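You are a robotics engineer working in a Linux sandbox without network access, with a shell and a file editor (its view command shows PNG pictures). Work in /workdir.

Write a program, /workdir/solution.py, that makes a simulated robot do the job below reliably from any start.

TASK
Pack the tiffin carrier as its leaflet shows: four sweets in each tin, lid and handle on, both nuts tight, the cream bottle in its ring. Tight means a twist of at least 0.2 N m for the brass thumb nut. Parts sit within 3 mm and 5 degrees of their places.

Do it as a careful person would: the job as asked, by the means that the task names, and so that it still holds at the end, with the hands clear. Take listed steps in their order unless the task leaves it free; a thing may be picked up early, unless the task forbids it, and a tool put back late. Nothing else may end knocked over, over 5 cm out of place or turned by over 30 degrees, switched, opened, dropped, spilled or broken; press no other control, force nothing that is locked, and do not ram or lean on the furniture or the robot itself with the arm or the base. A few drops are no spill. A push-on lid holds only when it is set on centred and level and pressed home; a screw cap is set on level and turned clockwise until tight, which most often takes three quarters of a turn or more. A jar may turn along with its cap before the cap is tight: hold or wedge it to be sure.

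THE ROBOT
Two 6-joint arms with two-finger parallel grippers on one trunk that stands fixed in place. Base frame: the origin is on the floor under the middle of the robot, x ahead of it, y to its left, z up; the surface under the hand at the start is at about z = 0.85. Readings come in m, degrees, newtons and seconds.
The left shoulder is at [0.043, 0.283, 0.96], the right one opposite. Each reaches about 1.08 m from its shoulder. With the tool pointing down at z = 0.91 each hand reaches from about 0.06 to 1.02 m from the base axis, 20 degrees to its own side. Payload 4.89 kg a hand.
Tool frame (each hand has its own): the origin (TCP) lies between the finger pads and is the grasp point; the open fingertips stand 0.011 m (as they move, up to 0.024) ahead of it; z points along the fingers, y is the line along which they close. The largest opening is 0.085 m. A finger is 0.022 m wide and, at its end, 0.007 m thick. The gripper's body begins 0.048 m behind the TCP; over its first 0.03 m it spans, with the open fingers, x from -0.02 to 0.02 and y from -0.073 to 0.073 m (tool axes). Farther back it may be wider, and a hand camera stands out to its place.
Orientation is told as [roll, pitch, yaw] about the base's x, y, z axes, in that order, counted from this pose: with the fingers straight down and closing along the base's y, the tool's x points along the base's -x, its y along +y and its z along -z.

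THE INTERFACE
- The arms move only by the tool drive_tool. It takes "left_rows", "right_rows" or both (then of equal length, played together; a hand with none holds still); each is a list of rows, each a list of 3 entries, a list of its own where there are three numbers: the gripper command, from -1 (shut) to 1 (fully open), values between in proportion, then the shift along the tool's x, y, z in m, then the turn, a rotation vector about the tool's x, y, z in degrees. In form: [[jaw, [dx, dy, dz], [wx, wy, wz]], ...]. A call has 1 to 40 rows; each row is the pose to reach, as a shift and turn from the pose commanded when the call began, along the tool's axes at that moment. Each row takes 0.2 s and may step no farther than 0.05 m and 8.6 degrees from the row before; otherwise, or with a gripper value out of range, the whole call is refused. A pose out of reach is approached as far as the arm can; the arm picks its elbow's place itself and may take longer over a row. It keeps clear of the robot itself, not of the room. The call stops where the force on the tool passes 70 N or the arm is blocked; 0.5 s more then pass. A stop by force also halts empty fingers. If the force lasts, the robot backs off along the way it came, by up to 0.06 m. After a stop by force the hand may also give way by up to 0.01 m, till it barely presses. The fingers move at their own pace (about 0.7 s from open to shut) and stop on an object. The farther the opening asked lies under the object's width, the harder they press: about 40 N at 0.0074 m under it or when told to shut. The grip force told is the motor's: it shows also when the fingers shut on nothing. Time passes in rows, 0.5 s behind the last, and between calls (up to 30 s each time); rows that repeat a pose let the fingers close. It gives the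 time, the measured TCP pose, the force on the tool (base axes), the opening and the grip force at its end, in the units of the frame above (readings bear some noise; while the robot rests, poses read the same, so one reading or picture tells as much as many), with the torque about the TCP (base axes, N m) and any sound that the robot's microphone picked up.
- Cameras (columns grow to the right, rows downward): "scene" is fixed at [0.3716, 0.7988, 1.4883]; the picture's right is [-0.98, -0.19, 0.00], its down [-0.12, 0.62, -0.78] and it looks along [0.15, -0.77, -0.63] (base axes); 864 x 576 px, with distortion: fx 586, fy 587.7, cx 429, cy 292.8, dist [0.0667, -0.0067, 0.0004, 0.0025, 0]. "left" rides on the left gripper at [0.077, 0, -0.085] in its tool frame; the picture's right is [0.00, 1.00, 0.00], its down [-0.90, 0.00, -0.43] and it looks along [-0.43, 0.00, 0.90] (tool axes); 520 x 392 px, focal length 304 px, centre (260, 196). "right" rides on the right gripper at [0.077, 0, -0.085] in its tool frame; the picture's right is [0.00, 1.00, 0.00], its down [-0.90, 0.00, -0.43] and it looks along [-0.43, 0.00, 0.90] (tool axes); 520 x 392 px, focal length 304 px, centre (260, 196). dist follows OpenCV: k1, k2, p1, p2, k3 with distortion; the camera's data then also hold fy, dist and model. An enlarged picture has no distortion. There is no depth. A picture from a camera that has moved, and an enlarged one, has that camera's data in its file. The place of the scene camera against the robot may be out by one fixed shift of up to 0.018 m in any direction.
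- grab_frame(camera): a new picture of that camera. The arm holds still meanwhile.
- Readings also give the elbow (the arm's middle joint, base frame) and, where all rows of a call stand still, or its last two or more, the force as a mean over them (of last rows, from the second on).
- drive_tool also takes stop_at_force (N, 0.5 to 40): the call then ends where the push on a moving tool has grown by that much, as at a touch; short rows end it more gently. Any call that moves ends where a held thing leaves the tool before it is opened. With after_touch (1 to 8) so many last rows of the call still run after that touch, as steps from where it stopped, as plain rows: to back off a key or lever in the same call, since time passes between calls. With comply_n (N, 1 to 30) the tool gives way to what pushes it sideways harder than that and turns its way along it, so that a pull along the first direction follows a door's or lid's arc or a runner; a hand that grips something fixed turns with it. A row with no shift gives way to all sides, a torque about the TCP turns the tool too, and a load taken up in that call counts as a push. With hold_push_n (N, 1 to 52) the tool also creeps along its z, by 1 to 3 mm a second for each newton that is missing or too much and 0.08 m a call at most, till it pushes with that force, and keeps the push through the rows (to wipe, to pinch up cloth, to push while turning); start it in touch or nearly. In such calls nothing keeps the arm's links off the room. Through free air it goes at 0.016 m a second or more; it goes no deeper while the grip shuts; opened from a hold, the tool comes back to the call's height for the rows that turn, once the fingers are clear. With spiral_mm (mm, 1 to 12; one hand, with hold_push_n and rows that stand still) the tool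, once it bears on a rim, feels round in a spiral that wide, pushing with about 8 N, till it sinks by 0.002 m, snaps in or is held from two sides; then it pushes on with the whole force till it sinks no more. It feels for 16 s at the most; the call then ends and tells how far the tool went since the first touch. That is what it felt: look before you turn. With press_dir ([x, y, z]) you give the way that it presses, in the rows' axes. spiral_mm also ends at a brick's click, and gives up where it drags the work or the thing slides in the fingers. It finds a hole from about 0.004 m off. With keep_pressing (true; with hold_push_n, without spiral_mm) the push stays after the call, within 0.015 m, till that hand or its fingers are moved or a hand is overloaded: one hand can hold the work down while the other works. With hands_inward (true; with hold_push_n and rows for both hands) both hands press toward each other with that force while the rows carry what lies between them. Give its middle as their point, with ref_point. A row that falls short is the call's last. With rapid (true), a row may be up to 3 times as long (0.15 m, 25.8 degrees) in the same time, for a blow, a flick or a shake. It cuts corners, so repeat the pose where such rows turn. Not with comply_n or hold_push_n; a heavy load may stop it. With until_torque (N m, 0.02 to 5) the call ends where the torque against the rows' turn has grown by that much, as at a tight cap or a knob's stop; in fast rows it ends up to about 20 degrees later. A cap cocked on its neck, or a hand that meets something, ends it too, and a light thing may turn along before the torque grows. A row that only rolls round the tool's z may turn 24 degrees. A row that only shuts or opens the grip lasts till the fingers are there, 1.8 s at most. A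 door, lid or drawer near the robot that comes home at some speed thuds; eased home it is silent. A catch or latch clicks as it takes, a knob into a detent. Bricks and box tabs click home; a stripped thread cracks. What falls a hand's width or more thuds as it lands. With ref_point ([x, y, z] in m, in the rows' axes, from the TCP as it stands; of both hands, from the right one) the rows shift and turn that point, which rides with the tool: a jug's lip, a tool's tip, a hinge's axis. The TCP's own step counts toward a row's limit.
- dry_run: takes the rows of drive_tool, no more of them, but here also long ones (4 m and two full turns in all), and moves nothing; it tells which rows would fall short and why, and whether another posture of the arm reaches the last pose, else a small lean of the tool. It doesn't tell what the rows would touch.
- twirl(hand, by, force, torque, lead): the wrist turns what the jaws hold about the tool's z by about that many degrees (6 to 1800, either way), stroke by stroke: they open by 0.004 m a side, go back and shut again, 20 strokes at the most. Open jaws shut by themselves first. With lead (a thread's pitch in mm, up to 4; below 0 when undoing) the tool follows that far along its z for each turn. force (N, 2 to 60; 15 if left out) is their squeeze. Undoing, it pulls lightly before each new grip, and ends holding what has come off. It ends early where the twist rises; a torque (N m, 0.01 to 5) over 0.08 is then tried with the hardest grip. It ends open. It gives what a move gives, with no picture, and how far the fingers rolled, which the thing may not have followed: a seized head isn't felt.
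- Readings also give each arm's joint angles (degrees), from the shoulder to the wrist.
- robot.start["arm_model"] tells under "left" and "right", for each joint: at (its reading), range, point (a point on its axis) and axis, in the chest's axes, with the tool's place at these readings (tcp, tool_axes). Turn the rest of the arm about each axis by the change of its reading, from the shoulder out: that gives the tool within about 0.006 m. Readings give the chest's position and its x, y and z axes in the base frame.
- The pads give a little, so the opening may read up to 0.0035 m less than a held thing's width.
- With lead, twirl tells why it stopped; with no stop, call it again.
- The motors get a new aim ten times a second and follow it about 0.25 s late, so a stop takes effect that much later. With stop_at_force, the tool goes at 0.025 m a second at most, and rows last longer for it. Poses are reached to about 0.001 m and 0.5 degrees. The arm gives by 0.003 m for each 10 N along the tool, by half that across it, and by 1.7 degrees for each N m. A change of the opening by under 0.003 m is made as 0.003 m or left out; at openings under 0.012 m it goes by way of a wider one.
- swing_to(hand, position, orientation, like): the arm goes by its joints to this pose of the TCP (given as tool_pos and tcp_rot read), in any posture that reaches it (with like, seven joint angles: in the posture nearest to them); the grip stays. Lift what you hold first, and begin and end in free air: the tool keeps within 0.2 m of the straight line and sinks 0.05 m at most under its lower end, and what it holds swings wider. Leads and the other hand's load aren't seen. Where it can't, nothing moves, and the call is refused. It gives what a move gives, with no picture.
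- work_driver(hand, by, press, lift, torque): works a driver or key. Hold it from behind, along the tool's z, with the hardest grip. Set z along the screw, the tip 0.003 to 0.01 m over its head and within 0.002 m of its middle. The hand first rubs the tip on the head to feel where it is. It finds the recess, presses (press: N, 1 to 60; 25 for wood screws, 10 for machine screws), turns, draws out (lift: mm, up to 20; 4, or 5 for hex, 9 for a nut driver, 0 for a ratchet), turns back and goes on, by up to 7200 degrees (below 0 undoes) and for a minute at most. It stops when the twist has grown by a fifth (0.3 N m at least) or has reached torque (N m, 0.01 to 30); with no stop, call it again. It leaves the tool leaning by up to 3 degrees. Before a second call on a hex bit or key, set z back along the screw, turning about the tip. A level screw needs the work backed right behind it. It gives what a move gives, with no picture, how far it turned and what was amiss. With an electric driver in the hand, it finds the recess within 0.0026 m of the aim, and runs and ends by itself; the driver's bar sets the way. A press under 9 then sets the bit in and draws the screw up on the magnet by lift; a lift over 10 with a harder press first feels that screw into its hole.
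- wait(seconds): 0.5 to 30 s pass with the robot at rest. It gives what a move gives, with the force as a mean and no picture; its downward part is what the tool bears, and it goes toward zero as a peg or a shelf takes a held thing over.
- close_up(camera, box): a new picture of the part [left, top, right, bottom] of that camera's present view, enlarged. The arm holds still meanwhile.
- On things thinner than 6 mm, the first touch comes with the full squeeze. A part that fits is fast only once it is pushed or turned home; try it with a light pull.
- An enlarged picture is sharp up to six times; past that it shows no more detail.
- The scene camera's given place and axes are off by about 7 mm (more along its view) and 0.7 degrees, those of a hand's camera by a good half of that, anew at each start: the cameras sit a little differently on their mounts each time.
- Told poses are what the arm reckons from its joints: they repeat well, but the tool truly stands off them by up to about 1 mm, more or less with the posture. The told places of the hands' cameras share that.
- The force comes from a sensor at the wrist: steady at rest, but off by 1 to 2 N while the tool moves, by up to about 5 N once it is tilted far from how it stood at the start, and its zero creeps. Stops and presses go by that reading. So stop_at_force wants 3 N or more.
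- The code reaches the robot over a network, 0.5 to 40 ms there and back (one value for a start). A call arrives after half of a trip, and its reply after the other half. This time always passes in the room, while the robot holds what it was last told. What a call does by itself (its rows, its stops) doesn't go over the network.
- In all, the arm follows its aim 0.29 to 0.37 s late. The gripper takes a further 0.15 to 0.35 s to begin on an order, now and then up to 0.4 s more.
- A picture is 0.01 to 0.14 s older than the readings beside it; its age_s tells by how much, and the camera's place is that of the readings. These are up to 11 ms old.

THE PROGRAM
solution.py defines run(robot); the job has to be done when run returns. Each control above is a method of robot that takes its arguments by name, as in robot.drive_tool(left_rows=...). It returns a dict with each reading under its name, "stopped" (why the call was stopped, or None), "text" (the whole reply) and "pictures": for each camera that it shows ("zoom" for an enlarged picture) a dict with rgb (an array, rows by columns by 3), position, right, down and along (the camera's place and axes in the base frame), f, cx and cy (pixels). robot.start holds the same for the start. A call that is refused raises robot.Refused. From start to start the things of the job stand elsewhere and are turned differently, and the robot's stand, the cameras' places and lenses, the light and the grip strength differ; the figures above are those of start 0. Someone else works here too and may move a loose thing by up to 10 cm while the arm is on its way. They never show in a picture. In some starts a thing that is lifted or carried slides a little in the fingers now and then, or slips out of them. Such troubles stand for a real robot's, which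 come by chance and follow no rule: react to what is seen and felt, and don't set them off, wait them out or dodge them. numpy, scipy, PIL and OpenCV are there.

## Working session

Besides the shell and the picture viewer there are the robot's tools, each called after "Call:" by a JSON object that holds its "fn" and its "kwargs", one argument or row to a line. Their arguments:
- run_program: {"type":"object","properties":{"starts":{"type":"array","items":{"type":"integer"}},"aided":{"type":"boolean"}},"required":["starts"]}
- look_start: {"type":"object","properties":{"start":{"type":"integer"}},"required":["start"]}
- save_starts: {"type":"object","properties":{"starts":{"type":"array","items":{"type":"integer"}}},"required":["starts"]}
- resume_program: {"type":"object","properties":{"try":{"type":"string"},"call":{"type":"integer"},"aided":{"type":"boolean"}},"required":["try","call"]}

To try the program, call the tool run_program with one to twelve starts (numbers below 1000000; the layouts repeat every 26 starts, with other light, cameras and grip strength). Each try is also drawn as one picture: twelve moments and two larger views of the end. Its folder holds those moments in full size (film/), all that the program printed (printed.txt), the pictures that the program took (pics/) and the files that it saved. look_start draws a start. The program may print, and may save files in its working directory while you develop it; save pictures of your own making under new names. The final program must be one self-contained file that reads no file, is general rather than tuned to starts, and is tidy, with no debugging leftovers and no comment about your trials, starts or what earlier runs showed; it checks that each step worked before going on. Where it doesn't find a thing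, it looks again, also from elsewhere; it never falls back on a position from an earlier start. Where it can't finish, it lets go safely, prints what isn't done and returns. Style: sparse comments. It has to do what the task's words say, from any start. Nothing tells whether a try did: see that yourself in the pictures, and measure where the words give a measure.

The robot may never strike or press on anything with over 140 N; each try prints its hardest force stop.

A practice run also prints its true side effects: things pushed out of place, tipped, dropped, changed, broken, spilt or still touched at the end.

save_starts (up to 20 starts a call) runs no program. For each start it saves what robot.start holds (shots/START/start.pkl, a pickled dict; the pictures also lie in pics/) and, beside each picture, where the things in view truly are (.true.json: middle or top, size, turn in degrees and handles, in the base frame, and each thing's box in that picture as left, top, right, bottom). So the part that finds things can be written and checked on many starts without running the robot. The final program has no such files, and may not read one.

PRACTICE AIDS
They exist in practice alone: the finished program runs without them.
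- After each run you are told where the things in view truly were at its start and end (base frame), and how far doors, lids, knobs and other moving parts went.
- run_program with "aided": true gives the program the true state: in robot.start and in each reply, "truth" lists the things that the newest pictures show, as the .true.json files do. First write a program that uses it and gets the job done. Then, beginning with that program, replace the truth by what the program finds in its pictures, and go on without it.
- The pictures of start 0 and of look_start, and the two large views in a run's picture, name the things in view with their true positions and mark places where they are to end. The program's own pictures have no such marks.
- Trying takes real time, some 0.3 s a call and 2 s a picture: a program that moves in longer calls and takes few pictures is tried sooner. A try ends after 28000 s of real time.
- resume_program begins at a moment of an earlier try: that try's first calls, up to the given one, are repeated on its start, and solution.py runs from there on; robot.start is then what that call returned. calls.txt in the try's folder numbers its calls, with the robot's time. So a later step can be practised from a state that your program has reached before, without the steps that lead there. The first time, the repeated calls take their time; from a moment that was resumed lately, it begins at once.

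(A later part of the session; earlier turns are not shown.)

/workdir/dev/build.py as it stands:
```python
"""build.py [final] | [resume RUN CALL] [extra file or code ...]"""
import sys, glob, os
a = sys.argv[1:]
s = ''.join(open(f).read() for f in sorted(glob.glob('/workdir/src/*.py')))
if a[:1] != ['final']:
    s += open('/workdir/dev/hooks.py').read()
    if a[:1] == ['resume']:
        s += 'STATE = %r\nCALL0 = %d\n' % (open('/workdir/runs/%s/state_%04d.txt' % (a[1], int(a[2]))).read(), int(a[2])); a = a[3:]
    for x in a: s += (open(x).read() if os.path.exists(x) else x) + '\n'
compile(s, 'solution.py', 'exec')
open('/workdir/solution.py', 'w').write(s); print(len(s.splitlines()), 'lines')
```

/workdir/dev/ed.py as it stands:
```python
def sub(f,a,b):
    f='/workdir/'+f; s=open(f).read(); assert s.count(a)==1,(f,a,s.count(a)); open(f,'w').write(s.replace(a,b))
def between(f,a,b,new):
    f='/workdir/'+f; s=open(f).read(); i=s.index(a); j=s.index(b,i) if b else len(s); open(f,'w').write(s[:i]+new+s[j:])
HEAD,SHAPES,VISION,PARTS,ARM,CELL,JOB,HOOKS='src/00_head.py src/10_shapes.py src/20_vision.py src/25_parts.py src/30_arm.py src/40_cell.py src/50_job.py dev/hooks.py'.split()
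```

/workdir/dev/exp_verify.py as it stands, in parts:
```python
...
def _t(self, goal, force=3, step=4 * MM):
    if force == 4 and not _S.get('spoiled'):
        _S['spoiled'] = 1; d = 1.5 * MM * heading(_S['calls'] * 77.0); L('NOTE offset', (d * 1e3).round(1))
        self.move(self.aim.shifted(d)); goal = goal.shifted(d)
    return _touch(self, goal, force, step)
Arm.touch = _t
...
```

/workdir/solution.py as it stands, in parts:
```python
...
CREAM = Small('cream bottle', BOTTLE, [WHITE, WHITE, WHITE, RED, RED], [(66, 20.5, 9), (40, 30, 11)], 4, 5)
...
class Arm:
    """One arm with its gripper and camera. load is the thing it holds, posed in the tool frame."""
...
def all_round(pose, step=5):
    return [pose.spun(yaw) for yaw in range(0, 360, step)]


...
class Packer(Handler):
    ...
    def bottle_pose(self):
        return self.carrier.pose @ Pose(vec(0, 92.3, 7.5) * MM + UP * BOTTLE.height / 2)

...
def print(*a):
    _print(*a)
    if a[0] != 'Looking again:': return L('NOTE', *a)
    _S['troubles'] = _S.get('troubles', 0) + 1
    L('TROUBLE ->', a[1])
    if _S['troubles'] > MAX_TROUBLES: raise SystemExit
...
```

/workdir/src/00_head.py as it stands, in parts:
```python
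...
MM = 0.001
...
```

```bash
cd /workdir; cat src/50_job*
```

```text
# ---------------------------------------------------------------- handling

DETOUR = 100
PATIENCE = 14
SNUG, TIGHT = 0.1, 0.28
NUDGES = [0, 0] + [1.1 * MM * heading(yaw) for yaw in (0, 180, 60, 240, 120, 300)]


def all_round(pose, step=5):
    return [pose.spun(yaw) for yaw in range(0, 360, step)]


class Handler(Cell):
    """Finds, takes and sets down loose things."""

    def __init__(self, robot):
        super().__init__(robot)
        self.misses, self.refused = collections.Counter(), robot.Refused

    def tightness(self, arm, pose, opening, obstacles):
        """A penalty for lack of room, at this pose and on the way up from it."""
        low = pose(corners(gripper_boxes(opening)))
        if (low[:, 2] < np.where(self.board.inset(low) > -2 * MM, BOARD, TABLE) + 2.5 * MM).any():
            return np.inf
        least = ROOMY
        starts = [pose, pose.backed(0.04)] if tilt_of(-pose.axis) > 2 else [pose]
        for rise, start in itertools.product(np.arange(0, self.carrier.height + 0.03 - pose.p[2], 0.025), starts):
            least = min(least, arm.clearance(start.raised(rise), opening, obstacles))
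            if least < 1.2 * MM:
                return np.inf
        return 12 * np.log(ROOMY / least)

    def best_seat(self, arm, load, hold, seats, rise):
        """Of the poses (in base axes) that the load may take, the one that suits the arm best, with its cost."""
        obstacles, to_tool = self.obstacles(seats[0].p), load.pose.inverse()
        options = [(arm.effort((seat @ to_tool).raised(rise)) + arm.effort(seat @ to_tool) / 4, seat) for seat in seats]
        return cheapest(options, lambda seat: self.tightness(arm, seat @ to_tool, self.release_opening(load.kind, hold), obstacles),
                        lambda seat: arm.manages(seat @ to_tool))

    @staticmethod
    def release_opening(kind, hold):
        return hold.width + (5 if kind.small else 12) * MM

    def best_hold(self, arm, thing, seats, rise):
        obstacles = self.obstacles(thing.middle, without=thing)

        def penalty(hold):
            tight = self.tightness(arm, hold.pose, hold.open, obstacles)
            if thing.kind.small or tight == np.inf:
                return tight
            load = Thing(thing.kind, hold.pose.inverse() @ thing.pose)
            return tight + min(self.best_seat(arm, load, hold, seats, rise)[0], DETOUR)

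        options = [(hold.cost + arm.effort(hold.pose.backed(0.05)), hold) for hold in thing.kind.holds(thing.pose)]
        cost, hold = cheapest(options, penalty, lambda hold: arm.manages(hold.pose))
        if thing.kind.small:
            cost += min(DETOUR, *(arm.effort(Pose(seat.p + (rise + 0.03) * UP, DOWN)) for seat in seats[::len(seats) // 2]))
        return cost, hold

    def inspect(self, arm, thing):
        """Looks closely at a thing and corrects what is known of it. Returns whether it is there."""
        views = self.circle_round(arm, thing.middle, thing.kind.radius + 25 * MM, without=thing)
        if thing.kind.small:
            found = identify(thing.pose.p, views, self.stances(thing.pose.p), reach=12 * MM)
            thing.kind, thing.pose, thing.score = found.kind, found.pose, found.score
            return thing.score > 0.27
        thing.pose, thing.score = fit_large(thing.kind.shape, thing.pose, views, (4, 4, 2, 2, 2, 5))
        return thing.score > 0.5

    def sure(self, kind):
        return [thing for thing in self.loose if thing.kind is kind and thing.score > LIKELY]

    def candidates(self, kind):
        """What to take, as (thing, kind): things of this kind, else what crowds them, else things that may be of it."""
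        sure = sorted(self.sure(kind), key=lambda thing: thing.pose.tilt - 20 * thing.score)
        crowd = [(min(norm((thing.middle - other.middle) * LEVEL) for other in sure), thing)
                 for thing in self.loose if sure and thing.kind.small and thing.kind is not kind and thing.score > LIKELY]
        doubtful = [thing for thing in self.loose if kind.small and thing.score <= LIKELY]
        doubtful.sort(key=lambda thing: -thing.score - 0.1 * (thing.kind is kind))
        return ([(thing, kind) for thing in sure]
                + [(thing, thing.kind) for distance, thing in sorted(crowd, key=lambda entry: entry[0]) if distance < 0.1]
                + [(thing, kind) for thing in doubtful[:6]])

    def seek(self, candidates, seats, rise):
        """The first candidate that proves to be of its kind and can be taken, with the arm and the hold for it."""
        for thing, kind in candidates:
            plans = [(self.best_hold(arm, thing, seats, rise)[0], arm) for arm in self.arms]
            cost, arm = min(plans, key=lambda plan: plan[0])
            if cost == np.inf:
                arm = self.nearer_arm(thing.middle)
            expected = thing.score > LIKELY
            if expected and not kind.soft:
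                self.carrier.measure(self.sight_carrier(arm))
            if not self.inspect(arm, thing):
                self.loose.remove(thing)
                if expected:
                    raise Trouble(f'the {kind.name} is no longer there')
            elif thing.kind is kind:
                for taker in sorted(self.arms, key=lambda each: self.best_hold(each, thing, seats, rise)[0] - 25 * (each is arm)):
                    self.park(taker.other)
                    hold = self.best_hold(taker, thing, seats, rise)[1]
                    if hold:
                        return taker, thing, hold
        raise Trouble('the next part was not found where it can be taken')

    def nearer_arm(self, point):
        return min(self.arms, key=lambda arm: norm(arm.base - point) + 0.05 * arm.parked)

    def sight_carrier(self, arm, count=3):
        top = self.carrier.top_pose
        target = vec(*top.p[:2], (top.p[2] + BOARD + ROD_TOP) / 2)
        views = []
        for back, side in ((0.13, 0.09), (0.06, 0), (0.13, -0.09))[::3 - count or 1]:
            if self.view_from(arm, target, vec(target[0] - back, target[1] + side * arm.sign, self.carrier.height + 0.17)):
                views.append(arm.look_at(target, 0.115))
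        return views

    def close_in(self, arm, thing, hold):
        """Brings the open fingers round a thing, aiming by a last look. Returns where the thing was seen."""
        kind = thing.kind
        self.go(arm, hold.pose.backed(0.04), hold.open)
        view = arm.look_at(thing.middle, kind.radius + 12 * MM)
        if kind.small:
            found = best_guess(kind, [(thing.pose, 1, (1.5, 1.5, 0.3, 0.3, 0.3, 0.3))], [view], lattice(4 * MM))
            pose, there = found.pose, found.score > 0.14
        else:
            pose, share = fit(kind.shape, thing.pose, [view], (1.5, 1.5, 0.5, 0.3, 0.3, 1), (3, 1.5, 0.8))
            there = share > 0.4
        if not there:
            raise Trouble(f'the {kind.name} is no longer there')
        goal = pose @ thing.pose.inverse() @ hold.pose
        if goal.backed(0.04).gap(arm.pose)[0] > 0.8 * MM:
            arm.move(goal.backed(0.03))
        if arm.touch(goal) and goal.gap(arm.pose)[0] > 3 * MM:
            arm.move(goal.backed(0.04))
            raise Trouble(f'the fingers met something at the {kind.name}')
        return pose

    def pick(self, arm, thing, hold):
        kind, pose = thing.kind, self.close_in(arm, thing, hold)
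        self.loose.remove(thing)
        arm.take(kind, pose, hold, 0.4 * MM * min(self.misses[kind], 2))
        arm.move(arm.lowered_to_reach(arm.aim.raised(0.06), arm.aim.p[2] + 0.02), step=0.02)
        try:
            arm.regard_load()
        except Trouble:
            self.misses[kind] += 1
            raise

    def let_go(self, arm):
        """Opens the fingers a little and draws them back. Returns the thing as it was left."""
        thing = Thing(arm.load.kind, arm.pose @ arm.load.pose)
        arm.grip(max(self.release_opening(thing.kind, arm.hold), arm.opening + 4 * MM))
        arm.load = None
        arm.move(arm.aim.backed(0.04), step=0.015)
        return thing

    def free_spots(self, arm, radius):
        cells = GRID[::5, ::5].reshape(-1, 3) + BOARD * UP
        cells = cells[self.board.inset(cells) > 75 * MM]
        taken = np.vstack([self.carrier.body] + [thing.body for thing in self.loose])
        space = cKDTree(taken[:, :2]).query(cells[:, :2])[0] - radius
        merit = np.minimum(space, 0.05) - 0.08 * norm(cells - self.board.pose(vec(-0.05, -0.05 * arm.sign, 0)))
        spots = []
        for k in np.argsort(-merit):
            if space[k] > 8 * MM and all(norm(cells[k] - spot) > 0.05 for spot in spots) and len(spots) < 6:
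                spots.append(cells[k])
        return spots

    def set_aside(self, arm):
        """Sets the load down on a free part of the board: upright if the arm can, else lying ready to be stood up."""
        kind = arm.load.kind
        stances = [[UP]]
        if kind.small:
            stances += [[turn(heading(yaw) * tilt) @ UP for yaw in range(0, 360, 30)] for tilt in range(5, kind.steady + 1, 5)]
            stances += [[turn(vec(tilt, 0, 0)) @ UP for tilt in (slope, -slope)] for slope in (86, 94, 100)]
        for axes, lift, spot in itertools.product(stances, (0, 3 * MM, 6 * MM), self.free_spots(arm, kind.radius)):
            poses = [Pose(spot + UP * (lift + (kind.shape.depth(axis) if kind.small else 0)), turn(lean_of(axis))) for axis in axes]
            seat = self.best_seat(arm, arm.load, arm.hold, [q for pose in poses for q in all_round(pose, 15)], 0.05)[1]
            if seat:
                break
        else:
            raise Trouble(f'there is no room to set the {kind.name} down')
        self.go(arm, (seat @ arm.load.pose.inverse()).raised(0.03))
        with contextlib.suppress(Trouble):
            arm.regard_load()
        tool = seat @ arm.load.pose.inverse()
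        arm.touch(tool.raised(BOARD - MM - tool(arm.load.body)[:, 2].min()), step=3 * MM)
        self.loose.append(self.let_go(arm))

    def empty_hands(self):
        for arm in self.arms:
            if arm.load and not arm.empty():
                self.set_aside(arm)
            arm.load = None


# ---------------------------------------------------------------- the job

class Packer(Handler):
    def next_step(self):
        """The part that the leaflet asks for next, the poses it may end in, the height to come from and how to put it there."""
        carrier = self.carrier
        count = len(carrier.layers) - 1
        if carrier.free_slots:
            return carrier.filling, all_round(self.slot_pose(carrier.free_slots[0])), 45 * MM, self.put_sweet
        if count < 5:
            kind = (TINS + [COVER, YOKE])[count]
            return kind, all_round(carrier.pose.raised(kind.seat), 180), ROD_TOP + 8 * MM - kind.eyelet - kind.seat, self.put_layer
        if carrier.bare_rods:
            seats = [q for side in carrier.bare_rods for q in all_round(self.nut_pose(side), 15)]
            return THUMB_NUT, seats, 15 * MM, self.put_nut
        if carrier.bottle is None:
            return CREAM, all_round(self.bottle_pose(), 15), 35 * MM, self.put_bottle
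        return None

    def slot_pose(self, slot):
        return self.carrier.top_pose @ Pose(vec(*slot, 9) * MM + UP * self.carrier.filling.shape.height / 2)

    def nut_pose(self, side):
        return self.carrier.pose @ Pose([side * ROD, 0, ROD_TOP + NUT.height / 2])

    def bottle_pose(self):
        return self.carrier.pose @ Pose(vec(0, 92.3, 7.5) * MM + UP * BOTTLE.height / 2)

    def advance(self):
        """Packs the next part, or brings it or whatever lies in its way to a better place."""
        if not self.carrier.bare_rods and not self.carrier.tight:
            return self.tighten_nuts()
        kind, seats, rise, _ = self.next_step()
        strays = [(thing, thing.kind) for thing in self.loose if thing.score > POSSIBLE and self.carrier.carries(thing)]
        arm, thing, hold = self.seek(strays[:1] or self.candidates(kind), seats, rise)
        self.pick(arm, thing, hold)
        _, seats, rise, put = self.next_step()
        ready = thing.kind is kind and not (kind.small and (thing.pose.tilt > 4 or not arm.holds_squarely()))
        seat = self.best_seat(arm, arm.load, hold, seats, rise)[1] if ready and not strays else None
        if seat is None:
            self.set_aside(arm)
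        else:
            put(arm, seat, rise)

    def recover(self):
        """Empties the hands and looks everything over again; a part that is missed may have landed in its place."""
        self.empty_hands()
        self.survey()
        kind, arm = self.next_step()[0], self.nearer_arm(self.carrier.pose.p)
        if self.carrier.top.kind is YOKE:
            self.check_nuts(arm)
        if len(self.sure(kind)) < len(self.carrier.free_slots):
            self.check_sweets(arm, SLOTS)
        if not self.sure(kind):
            with contextlib.suppress(Trouble):
                if kind is CREAM:
                    self.check_bottle(arm)
                elif not kind.small:
                    self.check_layer(arm, kind)

    def missing(self):
        carrier = self.carrier
        layers = (TINS + [COVER, YOKE])[len(carrier.layers) - 1:]
        sweets = len(carrier.free_slots) + 4 * sum(kind in TINS for kind in layers)
        return ([kind.name for kind in layers] + ['sweet'] * sweets + ['nut'] * len(carrier.bare_rods)
                + ['tightening'] * (not carrier.tight) + [CREAM.name] * (carrier.bottle is None))

    def work(self):
        """Goes on as long as the job gets nearer to its end."""
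        fewest, stalled, unsure = np.inf, 0, True
        while self.missing() and stalled < PATIENCE:
            try:
                if not all(arm.calibrated for arm in self.arms):
                    self.prepare()
                if unsure:
                    self.recover()
                unsure = False
                if self.missing():
                    self.advance()
            except (Trouble, self.refused) as trouble:
                print('Looking again:', trouble)
                unsure = True
            stalled = 0 if len(self.missing()) < fewest else stalled + 1
            fewest = min(fewest, len(self.missing()))

    def retire(self):
        with contextlib.suppress(Trouble, self.refused):
            self.empty_hands()
        for arm in self.arms:
            with contextlib.suppress(Trouble, self.refused):
                self.park(arm)

    def guide(self, arm, seat):
        """A function that gives the tool's pose for the load at a height over its seat, as both were last seen."""
        local = self.carrier.pose.inverse() @ seat
        return lambda height, shift=0: (self.carrier.pose @ local).raised(height).shifted(shift) @ arm.load.pose.inverse()

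    def put_layer(self, arm, seat, rise):
        carrier, kind, tool = self.carrier, arm.load.kind, self.guide(arm, seat)
        self.go(arm, arm.lowered_to_reach(tool(rise + 20 * MM), tool(rise).p[2]))
        for shift in NUDGES:
            arm.regard_load()
            view = arm.look_at(carrier.pose(UP * 0.12), 0.15)
            if view.sees(carrier.top_pose(carrier.outline().table[:, :3])).mean() > 0.12:
                carrier.measure([view], (1, 1, 0.3, 0.1, 0.1, 0.3), 0.3)
            arm.move(tool(rise, shift))
            if not arm.touch(tool(rise - 17 * MM, shift), step=2 * MM):
                break
            arm.move(tool(rise, shift))
        else:
            raise Trouble(f'the {kind.name} does not go on the rods')
        for shift in NUDGES[:2] + NUDGES:
            if not arm.touch(tool(-6 * MM, shift), force=5):
                raise Trouble(f'nothing bears the {kind.name}')
            height = arm.pose.p[2] - tool(0).p[2]
            if height < 2 * MM:
                break
            arm.move(tool(height + 2 * MM, shift))
        else:
            raise Trouble(f'the {kind.name} sticks on the rods')
        self.let_go(arm)
        self.check_layer(arm, kind)

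    def check_layer(self, arm, kind):
        """Counts a layer as packed if it is seen on its seat, and else as loose."""
        carrier, views = self.carrier, self.sight_carrier(arm)
        seat = carrier.pose.raised(kind.seat)
        pose, share = fit(kind.shape, seat, views, (2, 2, 3, 2, 2, 2), (5, 2.5, 1.2))
        if share < 0.45:
            raise Trouble(f'the {kind.name} is not on the carrier')
        if abs(pose.p[2] - seat.p[2]) > 2.5 * MM or pose.tilt > 2.5:
            self.loose.append(Thing(kind, pose))
        else:
            carrier.layers.append(Thing(kind, carrier.pose.inverse() @ pose))
            carrier.sweets = {}
            carrier.measure(views)

    def put_sweet(self, arm, seat, rise):
        carrier, kind = self.carrier, arm.load.kind
        local = carrier.top_pose.inverse() @ seat

        def tool(height):
            return (carrier.top_pose @ local).raised(height) @ arm.load.pose.inverse()

        self.go(arm, arm.lowered_to_reach(tool(0).at_height(carrier.height + 0.05), tool(rise).p[2]))
        for height in (25 * MM, 12 * MM):
            arm.regard_load()
            carrier.measure([arm.look_at(carrier.top_pose(UP * 0.03), 0.08)], (2, 2, 0.3, 0.1, 0.1, 1))
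            arm.move(tool(height), step=0.03)
        arm.touch(tool(0.5 * MM), step=2 * MM)
        self.let_go(arm)
        carrier.sweets[carrier.free_slots[0]] = Thing(kind, local)
        self.check_sweets(arm, list(carrier.sweets))

    def check_sweets(self, arm, slots):
        """Notes which of these rings hold an upright sweet. If one does not, looks for a sweet adrift in the tin."""
        carrier, views = self.carrier, []
        kind, target = carrier.filling, carrier.top_pose(UP * 0.025)
        for back, side in ((0.02, 0.04), (0.08, -0.04)):
            if self.view_from(arm, target, vec(target[0] - back, target[1] - side * arm.sign, carrier.height + 0.12)):
                views.append(arm.look_at(target, 0.07))
        carrier.measure(views, (2, 2, 0.5, 0.2, 0.2, 1))
        carrier.sweets = {}
        for slot in slots:
            seat = self.slot_pose(slot)
            found = best_guess(kind, [(seat, 1, (2, 2, 1.5, 5, 5, 0.1))], views, lattice(4 * MM))
            in_ring = norm((found.pose.p - seat.p) * LEVEL) < 3 * MM and found.pose.tilt < 7
            if found.score > POSSIBLE and in_ring and topped(found, views):
                carrier.sweets[slot] = Thing(kind, carrier.top_pose.inverse() @ seat)
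        if len(carrier.sweets) < len(slots):
            views = [view.without(carrier.top_pose(sweet.body) for sweet in carrier.sweets.values()) for view in views]
            spots = [self.slot_pose(slot).p for slot in carrier.free_slots + [(0, 0)]]
            found = [identify(spot, views, self.stances(spot), [kind], 16 * MM) for spot in spots]
            found = [thing for thing in found if thing.score > POSSIBLE and (thing.pose.tilt > 13 or topped(thing, views))]
            self.loose += sorted(found, key=lambda thing: -thing.score)[:1]

    def put_nut(self, arm, seat, rise):
        """Runs a nut down until it nearly bears; tightened alone, it would lever the lid up."""
        carrier, tool = self.carrier, self.guide(arm, seat)
        side = int(np.sign(carrier.pose.local(seat.p)[0]))
        self.go(arm, arm.lowered_to_reach(tool(0.05), tool(rise).p[2]))
        arm.regard_load()
        carrier.measure([arm.look_at(carrier.pose(vec(side * 0.04, 0, 0.17)), 0.11)], (2, 2, 0.3, 0.1, 0.1, 1), 0.3)
        for _ in range(4):
            arm.move(tool(rise))
            arm.regard_load()
            view = arm.look_at(carrier.pose(vec(side * ROD, 0, 0.17)), 0.025)
            carrier.pose, _ = fit(rods_outline(165, [side]), carrier.pose, [view], (1, 1, 0.2, 0.01, 0.01, 0.01), (2, 1))
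            arm.move(tool(4 * MM))
            met = arm.touch(tool(-12 * MM), force=4, step=2 * MM)
            if met and arm.pose.p[2] > tool(-3.5 * MM).p[2]:
                arm.feel_for_hole()
            if met and arm.pose.p[2] < tool(-3.5 * MM).p[2]:
                break
        else:
            raise Trouble('the nut does not go on the rod')
        arm.twirl(1700, SNUG)
        self.let_go(arm)
        carrier.nuts[side] = Thing(THUMB_NUT, Pose([side * ROD, 0, NUT_SEAT + NUT.height / 2]))
        self.check_nuts(arm)
        if side not in carrier.nuts:
            raise Trouble('the nut is not on its rod')

    def check_nuts(self, arm):
        """Notes which rods bear a nut, and how high it sits."""
        carrier, views = self.carrier, self.sight_carrier(arm)
        carrier.measure(views, (4, 4, 1.5, 1, 1, 5))
        for side in (1, -1):
            guess = self.nut_pose(side).raised(NUT_SEAT - ROD_TOP), 1, (1.5, 1.5, 3, 1, 1, 0.1)
            found = best_guess(THUMB_NUT, [guess], views, np.outer(np.arange(-4, 9, 2) * MM, UP))
            carrier.nuts[side] = Thing(THUMB_NUT, carrier.pose.inverse() @ found.pose)
            if found.score < 0.2:
                del carrier.nuts[side]
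                carrier.tight = False

    def close_in_on_nut(self, arm, side, lean):
        """Brings the open fingers round a nut on its rod, with the hand leaning outwards."""
        nut = Thing(THUMB_NUT, Pose(self.carrier.pose(self.carrier.nuts[side].pose.p)))
        across = self.carrier.pose.R[:, 1] * side
        approach = turn(across * lean) @ -UP
        closings = [across] if lean else map(heading, range(0, 360, 10))
        holds = [Hold(pinch(nut.pose.p, closing, approach, (8 if lean else 3) * MM, 27 * MM), 27, 11, 0, 0) for closing in closings]
        self.close_in(arm, nut, min(holds, key=lambda hold: arm.effort(hold.pose.backed(0.05))))

    @contextlib.contextmanager
    def steadied(self, arm, side):
        """Keeps the carrier from turning, with the fingers loosely round one nut."""
        self.close_in_on_nut(arm, side, 45)
        arm.grip(30.5 * MM)
        arm.steadying = True
        try:
            yield
        finally:
            arm.steadying = False
            arm.grip(38 * MM)
            arm.move(arm.aim.backed(0.04), step=0.015)

    def turn_nut(self, side, torque):
        """Returns how far the nut turned, and whether it then resisted the torque."""
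        arm = max(self.arms, key=lambda arm: arm.sign * side * self.carrier.pose.R[1, 0])
        with self.steadied(arm.other, -side):
            self.close_in_on_nut(arm, side, 0)
            outcome = arm.twirl(900, torque)
            arm.move(arm.aim.backed(0.04), step=0.015)
        self.check_nuts(arm)
        return outcome

    def tighten_nuts(self):
        """Tightens the nuts in turn, gently at first, until neither gives any more."""
        carrier, firm = self.carrier, 0
        order = sorted(carrier.nuts, key=lambda side: -carrier.nuts[side].pose.p[2])
        for torque, side in zip([SNUG] * 2 + [TIGHT] * 6, itertools.cycle(order)):
            rolled, met = self.turn_nut(side, torque)
            firm = (firm * (rolled < 25) + 1) * (met and torque == TIGHT)
            if firm == 2 or carrier.bare_rods:
                break
        gaps = [nut.pose.p[2] - NUT.height / 2 - NUT_SEAT for nut in carrier.nuts.values()]
        carrier.tight = firm == len(gaps) == 2 and max(gaps) < 2.5 * MM and carrier.top.pose.tilt < 2.5
        if not carrier.tight:
            raise Trouble('the nuts are not tight')

    def put_bottle(self, arm, seat, rise):
        carrier, tool = self.carrier, self.guide(arm, seat)
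        self.go(arm, arm.lowered_to_reach(tool(0.19), tool(rise).p[2]))
        for height in (rise + 15 * MM, rise):
            arm.regard_load()
            view = arm.look_at(carrier.pose(vec(0, 92.3, 25) * MM), 0.04)
            carrier.pose, share = fit(Outline(BOTTLE_RING), carrier.pose, [view], (2, 2, 0.3, 0.01, 0.01, 0.01))
            if share < 0.4:
                raise Trouble('the ring is not where it was')
            arm.move(tool(height), step=0.03)
        for shift in NUDGES[1:]:
            arm.move(tool(28 * MM, shift))
            arm.touch(tool(-6 * MM, shift), step=3 * MM)
            if arm.pose.p[2] < tool(6 * MM).p[2]:
                break
        else:
            raise Trouble('the bottle does not go into its ring')
        self.let_go(arm)
        self.check_bottle(arm)

    def check_bottle(self, arm):
        seat = self.bottle_pose()
        found = best_guess(CREAM, [(seat, 1, (2, 2, 3, 3, 3, 0.1))], self.circle_round(arm, seat.p, 0.06), lattice(2 * MM))
        if found.score < 0.2 or norm(found.pose.p - seat.p) > 4 * MM:
            raise Trouble('the bottle is not in its ring')
        self.carrier.bottle = Thing(CREAM, self.carrier.pose.inverse() @ found.pose)


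def run(robot):
    packer = Packer(robot)
    packer.work()
    packer.retire()
    missing = collections.Counter(packer.missing())
    print('Not done: ' + ', '.join(f'{count} x {name}' for name, count in missing.items()) if missing else 'The carrier is packed.')
```

```bash
cd /workdir; cat dev/hooks.py; cat src/40_cell*
```

```text
# ---- development hooks
import pickle as _pk, base64 as _b64, zlib as _zl, io as _io, time as _time, traceback as _tb
_S = dict(calls=0, t=0.0, n=0, log=None, robot=None, truth={}, pic=0)
def L(*a):
    _S['log'].write('[%d %.0f] ' % (_S['calls'], _S['t']) + ' '.join(str(x) for x in a) + '\n'); _S['log'].flush()
def _f(p): return '(%s t%.1f y%.1f)' % (' '.join('%.1f' % v for v in p.p * 1e3), p.tilt, p.yaw)
_KINDS = {k.name: k for k in SMALL + TINS + [COVER, YOKE, BASE]}
class _P(_pk.Pickler):
    def persistent_id(self, o):
        if o is _S['robot']: return 'robot'
        if isinstance(o, Kind): return o.name
        if isinstance(o, type) and o.__name__ in ('Packer', 'Arm', 'Carrier', 'Thing', 'Pose', 'Board', 'Hold'): return '#' + o.__name__
class _U(_pk.Unpickler):
    def persistent_load(self, i): return _S['robot'] if i == 'robot' else globals()[i[1:]] if i[0] == '#' else _KINDS[i]
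def _plain(o):
    if isinstance(o, Kind): return ('K', o.name)
    if o is _S['robot']: return ('R',)
    if type(o).__name__ in ('Packer', 'Arm', 'Carrier', 'Thing', 'Pose', 'Board', 'Hold'): return ('O', type(o).__name__, _plain({k: v for k, v in o.__dict__.items() if k != 'other'}))
    if isinstance(o, collections.Counter): return ('C',)
    if isinstance(o, type): return ('V', None)
    if isinstance(o, dict): return ('D', [(k, _plain(v)) for k, v in o.items()])
    if isinstance(o, list): return ('L', [_plain(v) for v in o])
    if isinstance(o, np.ndarray): return ('A', o.tolist())
    return ('V', o.item() if isinstance(o, np.generic) else o)
def _rich(o):
    t = o[0]
    if t == 'K': return _KINDS[o[1]]
    if t == 'R': return _S['robot']
    if t == 'C': return collections.Counter()
    if t == 'O':
        x = object.__new__(globals()[o[1]]); x.__dict__.update(_rich(o[2])); return x
    if t == 'D': return {k: _rich(v) for k, v in o[1]}
    if t == 'L': return [_rich(v) for v in o[1]]
    if t == 'A': return np.array(o[1])
    return o[1]
def _overlay(view, items, text):
    s = 260 / view.rgb.shape[0]
    im = cv2.resize(view.rgb, None, fx=s, fy=s, interpolation=cv2.INTER_AREA)
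    c = cv2.resize(view.clear, im.shape[1::-1], interpolation=cv2.INTER_NEAREST)
    im[cv2.morphologyEx(c, cv2.MORPH_GRADIENT, np.ones((2, 2))) > 0] = (0, 255, 255)
    for shape, pose in items:
        P, T, N, cue, shown = shape.edges(pose.local(view.camera.p))
        for u in view.project(pose(P[shown])):
            if abs(u).max() < 3000: cv2.circle(im, tuple(np.round(((u + .5) * s - .5) * 16).astype(int)), 12, (255, 0, 0), -1, cv2.LINE_AA, 4)
    cv2.putText(im, text, (2, 12), 0, 0.42, (255, 255, 255), 3); cv2.putText(im, text, (2, 12), 0, 0.42, (200, 0, 0), 1)
    return im
def _save(views, items, tag):
    ims = [_overlay(v, items, '%d %s' % (_S['calls'], tag)) for v in views[:3]]
    _S['pic'] += 1
    cv2.imwrite('ov_%04d_%04d_%s.jpg' % (_S['calls'], _S['pic'], tag.split()[0]), np.hstack(ims)[..., ::-1], [1, 88])
def _truth(name, p):
    c = [t for t in _S['truth'].get('last', []) if name.split()[0] in t['name']]
    if not c: return ''
    t = min(c, key=lambda t: norm(np.array(t['centre']) - p))
    return 'err %s tilt %s' % (((p - t['centre']) * 1e3).round(1), t['tilt'])
import sys as _sys
_fit, _bg = fit, best_guess
def fit(shape, start, views, *a, **k):
    pose, share = _fit(shape, start, views, *a, **k)
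    names = [_sys._getframe(i).f_code.co_name for i in (1, 2, 3)]
    if 'fit_large' in names and a[1:] != ((1.5, 0.8),): return pose, share
    who = [n for n in names if n not in ('fit_large', '<listcomp>')][0]
    if who not in ('best_guess', '__init__'):
        L(' fit', who, _f(pose), 'moved', ((pose.p - start.p) * 1e3).round(1), '%.1f' % start.gap(pose)[1], 'share %.2f' % share)
        if who != 'find': _save(views, [(shape, pose)], '%s %.2f' % (who.strip('<>'), share))
    return pose, share
def best_guess(kind, guesses, views, *a, **k):
    th = _bg(kind, guesses, views, *a, **k)
    who = _sys._getframe(1).f_code.co_name
    if who != 'identify' and (who != 'check_sweets' or th.score > 0.12):
        L(' guess', who, kind.name, _f(th.pose), 'moved', ((th.pose.p - guesses[0][0].p) * 1e3).round(1), 'score %.2f' % th.score, _truth(kind.name, th.pose.p))
        _save([v.patch(th.pose.p, kind.radius + 0.014) for v in views], [(kind.shape, th.pose)], '%s %.2f' % (who, th.score))
    return th
_id = identify
def identify(spot, views, *a, **k):
    th = _id(spot, views, *a, **k)
    who = _sys._getframe(1).f_code.co_name
    if who != 'find_small' or th.score > 0.15: L(' identify', who, th.kind.name, _f(th.pose), 'score %.2f' % th.score, _truth(th.kind.name, th.pose.p) if who != 'find_small' else '')
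    if who != 'find_small': _save([v.patch(th.pose.p, th.kind.radius + 0.014) for v in views], [(th.kind.shape, th.pose)], '%s %.2f' % (who, th.score))
    return th
def _trace(cls, name, show=None):
    f = getattr(cls, name)
    def g(self, *a, **k):
        t0 = _time.process_time()
        try: r = f(self, *a, **k)
        except Trouble as e:
            L('trouble in', name, e); raise
        if show: L(name, show(self, r, *a, **k), 'cpu %.1f' % (_time.process_time() - t0))
        return r
    setattr(cls, name, g)
_trace(Arm, 'touch', lambda s, r, goal, **k: '%s %s left %s F %s T %s' % (s.side, r, ((s.pose.p - goal.p) * 1e3).round(1), s.force.round(1), s.torque.round(2)))
_trace(Arm, 'grip', lambda s, r, o: '%s asked %.1f width %.1f squeeze %.1f' % (s.side, o * 1e3, s.width * 1e3, s.squeeze))
_trace(Arm, 'regard_load', lambda s, r: '%s %s w %.1f sq %.1f' % (s.load.kind.name, _f(s.load.pose), s.width * 1e3, s.squeeze))
_trace(Handler, 'seek', lambda s, r, *a: '%s %s %s hold %s yaw %.0f lean %s' % (r[0].side, r[1].kind.name, _f(r[1].pose), (r[2].pose.p * 1e3).round(0), *[np.round(v) for v in yaw_and_lean(r[2].pose.R)]))
_trace(Handler, 'set_aside', lambda s, r, arm: _f(s.loose[-1].pose))
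_trace(Cell, 'survey', lambda s, r: ' | '.join('%s %s' % (k.name[:3], ' '.join('%.0f' % (t.score * 100) + ('/%.0f' % t.pose.tilt) * int(t.pose.tilt > 3) for t in sorted(s.loose, key=lambda t: -t.score) if t.kind is k and t.score > 0.2)) for k in _KINDS.values() if any(t.kind is k for t in s.loose)))
_trace(Cell, 'calibrate', lambda s, r, arm, tin: '%s %s %s' % (r, (arm.fix[:3] * 1e3).round(1), np.degrees(arm.fix[3:]).round(2)))
_adv = Packer.advance
def _advance(self):
    open('state_%04d.txt' % _S['calls'], 'w').write(_b64.b64encode(_zl.compress(_pk.dumps(_plain(self)))).decode())
    L('=== STEP', self.next_step()[0].name)
    _S['n'] += 1
    if STOP_AT and STOP_AT(self) or _S['n'] > MAX_STEPS: raise SystemExit
    return _adv(self)
Packer.advance = _advance
_print = print
def print(*a):
    _print(*a)
    if a[0] != 'Looking again:': return L('NOTE', *a)
    _S['troubles'] = _S.get('troubles', 0) + 1
    L('TROUBLE ->', a[1])
    if _S['troubles'] > MAX_TROUBLES: raise SystemExit
_run = run
def run(robot):
    _S['robot'] = robot; _S['log'] = open('log.txt', 'w'); _S['calls'] = CALL0
    def note(r):
        if 'time' in r: _S['t'] = r['time']
        if r.get('truth') is not None and r.get('pictures'): _S['truth']['last'] = r['truth'] if isinstance(r['truth'], list) else r['truth']['things']
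        return r
    for nm in ('grab_frame', 'close_up', 'drive_tool', 'wait', 'twirl', 'swing_to', 'dry_run', 'work_driver'):
        def wrapf(f, nm=nm):
            def g(**k):
                _S['calls'] += 1
                r = note(f(**k))
                if nm == 'dry_run' and 'fall short' in r['text']: L('dry', r['text'][:130])
                if nm == 'twirl': L('twirl', k['by'], k['torque'], 'rolled', r.get('fingers rolled'), 'strokes', r.get('strokes'), r['stopped'], [(x, r[x]) for x in r if 'sound' in x])
                elif r.get('stopped') and 'stop_at_force' not in k or VERBOSE(k): L(nm, 'stopped:', r.get('stopped'), '|', ' ; '.join(x for x in r['text'].split('\n') if not any(w in x for w in ('joint', 'elbow', 'chest', 'time:', ('left_' if 'right_rows' in k or k.get('hand') == 'right' else 'right_')))) if nm == 'twirl' or VERBOSE(k) else '')
                return r
            return g
        setattr(robot, nm, wrapf(getattr(robot, nm)))
    if STATE:
        state = _rich(_pk.loads(_zl.decompress(_b64.b64decode(STATE))))
        def init(self, robot): self.misses = collections.Counter(); self.__dict__.update(state.__dict__); self.refused = robot.Refused; self.arms[0].other, self.arms[1].other = self.arms[::-1]
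        Packer.__init__ = init; Packer.prepare = lambda self: None
        sv = Packer.survey
        def once(self): Packer.survey = sv
        Packer.survey = once
    try: (EXPERIMENT or _run)(robot)
    except SystemExit: L('exit')
    except Exception:
        L(_tb.format_exc()); print(_tb.format_exc()[-600:])
    L('END')
MAX_STEPS = 45; MAX_TROUBLES = 0; STOP_AT = None; STATE = None; CALL0 = 0; EXPERIMENT = None
def VERBOSE(k): return any(key in k for key in ('until_torque', 'hold_push_n', 'comply_n'))


# ---------------------------------------------------------------- the work place

POSSIBLE, LIKELY = 0.25, 0.3


def surroundings():
    """Keep-out points in the board's frame: its edge, the leaning leaflet and the clutter at both ends."""
    wall = block((0, 0), (-600, 600), (0, 280), step=10)
    wall[:, 0] = 218 * MM + (wall[:, 2] + 8 * MM) * np.tan(np.radians(30))
    edge = [block((x, x), (-400, 400), (0, 0)) for x in (165, -165)] + [block((-165, 165), (y, y), (0, 0)) for y in (400, -400)]
    ends = [block((0, 250), (515, 515), (0, 130), step=10), block((90, 240), (-530, -422), (18, 18), step=10),
            block((245, 245), (-540, -290), (0, 55), step=10)]
    return np.unique(np.vstack([wall] + edge + ends), axis=0)


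def cheapest(options, penalty, allowed=lambda option: True):
    """The allowed (cost, option) that is cheapest once its penalty is added."""
    best = np.inf, None
    for cost, option in sorted(options, key=lambda entry: entry[0]):
        if cost >= best[0]:
            break
        total = cost + penalty(option)
        if total < best[0] and allowed(option):
            best = total, option
    return best


class Carrier:
    """The frame with what has been packed so far; those things are posed in the frame's own axes."""

    def __init__(self):
        self.pose = None
        self.layers = [Thing(BASE, Pose([0, 0, 0]))]
        self.sweets, self.nuts, self.tight, self.bottle = {}, {}, False, None

    @property
    def top(self):
        return self.layers[-1]

    @property
    def top_pose(self):
        return self.pose @ self.top.pose

    @property
    def height(self):
        return BOARD + max(ROD_TOP, self.top.body[:, 2].max())

    @property
    def free_slots(self):
        return [slot for slot in SLOTS if slot not in self.sweets] if self.top.kind in TINS else []

    @property
    def filling(self):
        return SWEETS[TINS.index(self.top.kind)]

    @property
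    def body(self):
        fitted = [thing.body for thing in self.layers + list(self.nuts.values()) + [self.bottle] if thing]
        return self.pose(np.vstack(fitted + [self.top.pose(thing.body) for thing in self.sweets.values()]))

    @property
    def bare_rods(self):
        return [side for side in (1, -1) if side not in self.nuts]

    def outline(self):
        if self.top.kind in TINS:
            return tin_outline(self.free_slots)
        return HANDLE_ON_LID if self.top.kind is YOKE else self.top.kind.shape

    def carries(self, thing):
        return norm(self.pose.local(thing.middle)[:2]) < 70 * MM

    def follow(self, top):
        """Places the frame under its top layer, which was seen at this pose."""
        frame = top @ self.top.pose.inverse()
        self.pose = Pose([*(top.p - frame.R @ (self.top.pose.p * LEVEL))[:2], BOARD], spin(frame.yaw))

    def measure(self, views, slack=(3, 3, 1, 0.3, 0.3, 2), least=0.4):
        """Fits the top layer and then the rods."""
        views = [view.without(self.pose(nut.body) for nut in self.nuts.values()) for view in views]
        top, share = fit(self.outline(), self.top_pose, views, slack, (5, 2.5, 1.2))
        if share < least:
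            raise Trouble('the carrier is not where it was')
        self.follow(top)
        if self.bare_rods:
            rods = rods_outline(np.clip(self.top.body[:, 2].max() / MM + 2, 120, 166), self.bare_rods)
            self.pose, _ = fit(rods, self.pose, views, (0.8, 0.8, 0.3, 0.01, 0.01, 0.5), (2.5, 1.2))
        if self.top.kind is not BASE:
            self.top.pose = self.pose.inverse() @ top


class Cell:
    """Knows where things are, and moves the arms among them."""

    def __init__(self, robot):
        self.arms = [Arm(robot, 'left'), Arm(robot, 'right')]
        self.arms[0].other, self.arms[1].other = self.arms[::-1]
        self.carrier, self.loose, self.board, self.surveys = Carrier(), [], None, 0

    def obstacles(self, near, radius=0.4, without=None):
        if self.board is None:
            return vec(0, 0, 0)[None]
        groups = [self.board.pose(SURROUNDINGS)] + [thing.body for thing in self.loose if thing is not without and thing.score > POSSIBLE]
        points = np.vstack(groups + ([self.carrier.body] if self.carrier.pose else []))
        return points[norm((points - near)[:, :2]) < radius]

    def route(self, arm, goal, pull):
        """Up, across and down, drawn in towards the arm's base by pull; lower where the arm would not reach."""
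        ends = arm.aim, goal
        height = self.carrier.height + 14 * MM + max(map(arm.droop, ends))
        inward = [q.shifted(pull * unit((arm.base - q.p) * LEVEL)) for q in ends if pull]
        high = [q.at_height(max(q.p[2], height)) for q in (arm.aim, *inward, goal)]
        return [arm.lowered_to_reach(q, min(q.p[2] for q in ends)) for q in high[:1] + arm.path(high[1:], 0.04, high[0])]

    def park(self, arm):
        if not arm.parked and not arm.steadying:
            self.travel(arm, arm.home)

    def go(self, arm, goal, opening=None):
        self.park(arm.other)
        if opening is not None:
            arm.opening = opening
        self.travel(arm, goal)

    def travel(self, arm, goal):
        obstacles = self.obstacles((arm.aim.p + goal.p) / 2, norm(goal.p - arm.aim.p) / 2 + 0.5)

        def tightness(route):
            least = min(arm.clearance(q, max(arm.width, arm.opening), obstacles, arm.load) for q in route[1:-1] or route)
            return 1 / least - 1 / ROOMY if least > 2.5 * MM else np.inf

        _, route = cheapest([(200 * pull, self.route(arm, goal, pull)) for pull in (0, 0.06, 0.12, 0.2)], tightness)
        if route is None:
            raise Trouble('there is no free way')
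        up = route[:1] * 2 if route[0].p[2] > arm.aim.p[2] + MM else []
        over = route[-1:] * 2 if route[-1].p[2] > goal.p[2] + MM else []
        arm.move(*up, *route[1:-1], *over, goal)

    def view_from(self, arm, target, eye, **options):
        """Takes the camera to eye, or as near as it gets. Returns whether it came there."""
        pose = arm.vantage(target, eye, self.carrier.height + 40 * MM, **options)
        self.park(arm.other)
        if pose is None or not arm.manages(pose):
            return False
        try:
            self.go(arm, pose, None if arm.load else 85 * MM)
        except Trouble:
            return False
        return True

    def circle_round(self, arm, target, radius, count=3, without=None):
        """Enlarged views of the target from several sides where nothing stands in the way."""
        obstacles, views = self.obstacles(target, 0.25, without) - target, []
        height = max(self.carrier.height + 0.12 - target[2], 0.2)
        eyes = [vec(-back, side, height) for back, side in ((0.1, 0.1), (0.03, 0), (0.1, -0.1), (0.02, 0.13), (0.02, -0.13), (0.16, 0))]

        def hidden(eye):
            along = obstacles @ unit(eye)
            return np.sum((along > 20 * MM) & (norm(np.cross(obstacles, unit(eye))) < 15 * MM)) > 40

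        chosen = sorted(eyes, key=hidden)[:count]
        for eye in sorted(chosen, key=lambda eye: eye[1] * np.sign(target[1] - arm.aim.p[1])):
            if self.view_from(arm, target, target + eye):
                views.append(arm.look_at(target, radius))
        if not views:
            raise Trouble('a view is out of reach')
        return views

    def prepare(self):
        """Finds the board, and corrects each hand camera's mounting by looking at a tin from all round."""
        views = []
        for arm in self.arms:
            arm.move(arm.vantage(vec(0.54, 0.24 * arm.sign, BOARD), vec(0.42, 0.24 * arm.sign, 1.40), 1.2))
            views.append(arm.look())
        scene = Map(views)
        self.board = Board(scene)
        score, yaws = scene.match(TIN, range(0, 180, 10))
        cells = peaks(score * (self.board.inset(GRID) > -0.1), 0.1, 0.2)[:3]
        tins = [Pose(GRID[cell] + BOARD * UP, spin(yaws[cell])) for cell in cells]
        for arm in self.arms:
            tins.sort(key=lambda tin: norm(tin.p - self.board.pose(vec(0, 0.2 * arm.sign, 0))))
            arm.calibrated = arm.calibrated or any(self.calibrate(arm, tin) for tin in tins)
            if not arm.calibrated:
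                raise Trouble('no tin was seen')

    def calibrate(self, arm, tin):
        target, views = tin.p + 0.03 * UP, []
        for yaw, back, height, aside in ((0, 0.08, 0.40, (-0.4 * arm.sign, -0.25)), (-75, 0.06, 0.31, (0, 0)),
                                         (-60, 0.13, 0.27, (-0.3, -0.2)), (0, 0.05, 0.28, (0, 0)), (0, 0.24, 0.25, (0, 0)),
                                         (60, 0.13, 0.27, (0.3, -0.2)), (75, 0.06, 0.31, (0, 0))):
            if self.view_from(arm, target, target - back * heading(yaw) + height * UP, yaw=yaw, aside=aside):
                views.append(arm.look_at(target, 0.085))
        arm.fix[:] = 0
        tin, _ = fit(Outline(TIN_RIM), tin, views, (10, 10, 3, 2, 2, 0.01), (12, 6, 3), fix=arm.fix)
        return fit(TIN, tin, views, (3, 3, 3, 2, 2, 10), (4, 2, 1, 0.6), fix=arm.fix)[1] > 0.7

    def survey(self):
        """Looks over the whole board, each time from somewhere else, and lists what lies about."""
        views, tiles = [], []
        dx, dy = ((0, 0), (-0.03, 0.06), (0.02, -0.05))[self.surveys % 3]
        self.surveys += 1
        for arm in sorted(self.arms, key=lambda arm: arm.parked):
            for back, ahead, side in ((-0.16, -0.07, 0.08), (0.05, 0.11, 0.08), (0.05, 0.11, 0.36), (-0.16, -0.07, 0.36)):
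                y = (side + dy) * arm.sign
                if self.view_from(arm, self.board.pose(vec(ahead, y, 0)), self.board.pose(vec(back + dx, y, 0.38))):
                    views.append(arm.look())
                    tiles += [arm.look((x, y, x + 200, y + 151)) for x in (0, 160, 320) for y in (0, 120, 240)]
        scene = Map(views)
        known = [thing.pose.p for thing in self.loose if thing.kind.small and thing.score > LIKELY]
        self.board, self.loose = Board(scene), []
        free = (self.board.inset(GRID) > -0.12) & (abs(self.board.pose.local(GRID)[..., 0]) < 0.235)
        self.find_large(scene, tiles, free)
        self.find_small(scene, tiles, free, known)

    def find_large(self, scene, tiles, free):
        def find(shape, yaws, area, base=BOARD):
            score, yaw = scene.match(shape, yaws, base)
            cell = np.unravel_index((score * area).argmax(), area.shape)
            if score[cell] < 0.3:
                return None
            pose = Pose(GRID[cell] + base * UP, spin(yaw[cell]))
            views = [view for view in tiles if view.sees(pose(shape.table[:, :3])).mean() > 0.4]
            pose, share = fit_large(shape, pose, views or scene.views, (4, 4, 3, 3, 3, 5))
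            return pose if share > 0.35 else None

        def claim(body):
            outline = cv2.convexHull(np.round((body[:, :2] - GRID[0, 0, :2]) / CELL).astype(np.int32))
            free[cv2.dilate(cv2.fillConvexPoly(np.zeros(free.shape, np.uint8), outline, 1), np.ones((5, 5))) > 0] = False

        carrier = self.carrier
        if carrier.top.kind is not BASE:
            top = carrier.top_pose
            near = norm((GRID - top.p) * LEVEL) < 0.13
            carrier.follow(find(carrier.outline(), top.yaw + np.arange(-40, 41, 5), near, top.p[2]) or top)
            claim(carrier.pose(FRAME_SOLIDS[0]))
        for kind in (TINS + [COVER, YOKE])[len(carrier.layers) - 1:]:
            if kind is YOKE and carrier.top.kind is BASE:
                frame = find(FRAME, range(45, 136, 5), free)
                if not frame:
                    raise Trouble('the frame was not seen')
                carrier.follow(frame)
                claim(frame(FRAME_SOLIDS[0]))
            pose = find(kind.shape, range(0, 180, 4 if kind is YOKE else 10), free)
            if pose:
                self.loose.append(Thing(tin_kind(pose, scene.views) if kind in TINS else kind, pose))
                for solid in kind.solids:
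                    claim(pose(solid))
        for solid in FRAME_SOLIDS:
            claim(carrier.pose(solid))

    def stances(self, spot):
        for tin in [thing.pose for thing in self.loose if thing.kind in TINS] + [self.carrier.top_pose] * (self.carrier.top.kind in TINS):
            if norm(tin.local(spot)[:2]) < 52 * MM:
                return [(axis, tin.p[2] + (9 if odds == 1 else 12) * MM, odds) for axis, odds in STANCES]
        return list(self.board.stances(spot))

    def find_small(self, scene, tiles, free, known):
        """Examines round outlines, red caps and the places where things were seen before."""
        caps = cv2.GaussianBlur(scene.colour(RED, BOARD + BOTTLE.height), (0, 0), 2)
        cells = peaks(caps * free, 0.045, 0.5)[:2] + peaks(scene.match(ROUND, [0])[0] * free, 0.045, 0.04)[:28]
        spots, found = [GRID[cell] + (BOARD + 12 * MM) * UP for cell in cells], []
        spots += [spot for spot in known if all(norm((spot - other) * LEVEL) > 8 * MM for other in spots)]
        for spot in spots:
            views = [view for view in tiles if view.sees(spot + lattice(2 * MM)[::2] * 7).all()]
            views.sort(key=lambda view: norm(view.camera.p - spot))
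            if views:
                found.append(identify(spot, views[:6], self.stances(spot)))
        for thing in sorted(found, key=lambda thing: -thing.score):
            if thing.score > 0.12 and all(norm(thing.middle - other.middle) > 20 * MM for other in self.loose):
                self.loose.append(thing)


SURROUNDINGS = surroundings()
```

```bash
cd /workdir; sed -i 's/return _touch(self, goal, force, step)/return _touch(self, goal, force=force, step=step)/' dev/exp_verify.py
cd dev; python3 - <<'E'
from ed import *
sub(JOB, """        if carrier.bottle is None:
            return CREAM, all_round(self.bottle_pose(), 15), 35 * MM, self.put_bottle
        return None
""", """        return CREAM, all_round(self.bottle_pose(), 15), 35 * MM, self.put_bottle
""")
E
cd ..; python3 dev/build.py dev/exp_verify.py 'MAX_TROUBLES=6'; python3 -m pyflakes solution.py 2>&1 | head; python3 -c "
import solution as s, inspect
print(s.Arm.touch, s.Packer.retire)"; cat src/00_head.py
```

```text
2007 lines
python3.13: No module named pyflakes
<function _t at 0x7f04515b1d00> <function _verify at 0x7f04515b1ee0>
"""Packs the tiffin carrier: tins, sweets, lid, handle, nuts and bottle, guided by the hand cameras."""
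import collections
import contextlib
import copy
import itertools
import re

import cv2
import numpy as np
from scipy.linalg import block_diag
from scipy.ndimage import gaussian_filter1d, maximum_filter
from scipy.spatial import cKDTree
from scipy.spatial.transform import Rotation

MM = 0.001
TABLE = 0.850
BOARD = 0.858
UP = np.array([0.0, 0.0, 1.0])
LEVEL = np.array([1.0, 1.0, 0.0])
DOWN = np.diag([-1.0, 1.0, -1.0])
PICTURE = np.array([520, 392])
CAMERA_AT = np.array([0.077, 0.0, -0.085])
CAMERA_AXES = np.array([[0, -0.90317, -0.42928], [1, 0, 0], [0, -0.42928, 0.90317]])


class Trouble(Exception):
    """A step did not work."""


# ---------------------------------------------------------------- geometry

def vec(*values):
    return np.array(values, float)


def norm(v):
    return np.linalg.norm(v, axis=-1)


def unit(v):
    return v / (norm(v)[..., None] + 1e-12)


def turn(rotvec):
    return Rotation.from_rotvec(rotvec, degrees=True).as_matrix()


def turn_vector(R):
    return Rotation.from_matrix(R).as_rotvec(degrees=True)


def turn_onto(a, b):
    return turn(unit(np.cross(a, b)) * np.degrees(np.arccos(np.clip(a @ b, -1, 1))))


def spin(yaw):
    return turn([0, 0, yaw])


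def heading(yaw):
    return vec(np.cos(np.radians(yaw)), np.sin(np.radians(yaw)), 0)


def bearing(v):
    return np.degrees(np.arctan2(v[1], v[0]))


def wrap(angle, period=360):
    return (angle + period / 2) % period - period / 2


def tilt_of(axis):
    return np.degrees(np.arccos(np.clip(axis[2], -1, 1)))


def lean_of(axis):
    """The rotation vector that tips the vertical onto this axis."""
    return unit(np.cross(UP, axis) + [1e-9, 0, 0]) * tilt_of(axis)


def tool_axes(yaw, lean=(0, 0, 0)):
    return turn(lean) @ spin(yaw) @ DOWN


def yaw_and_lean(R):
    lean = lean_of(-R[:, 2])
    return bearing(-(turn(-lean) @ R)[:, 0]), lean


class Pose:
    def __init__(self, p, R=np.eye(3)):
        self.p, self.R = np.array(p, float), np.array(R, float)

    def __matmul__(self, other):
        return Pose(self.p + self.R @ other.p, self.R @ other.R)

    def __call__(self, points):
        return points @ self.R.T + self.p

    def local(self, points):
        return (points - self.p) @ self.R

    def inverse(self):
        return Pose(-self.p @ self.R, self.R.T)

    def shifted(self, shift):
        return Pose(self.p + shift, self.R)

    def raised(self, height):
        return self.shifted(UP * height)

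    def at_height(self, z):
        return self.raised(z - self.p[2])

    def backed(self, distance):
        return self.shifted(-self.R[:, 2] * distance)

    def spun(self, yaw):
        return Pose(self.p, self.R @ spin(yaw))

    def gap(self, other):
        return norm(other.p - self.p), norm(turn_vector(self.R.T @ other.R))

    @property
    def axis(self):
        return self.R[:, 2]

    @property
    def tilt(self):
        return tilt_of(self.axis)

    @property
    def yaw(self):
        return bearing(self.R[:, 0])


MOUNT = Pose(CAMERA_AT, CAMERA_AXES)


def correction(six):
    return Pose(six[:3], Rotation.from_rotvec(six[3:]).as_matrix())
```

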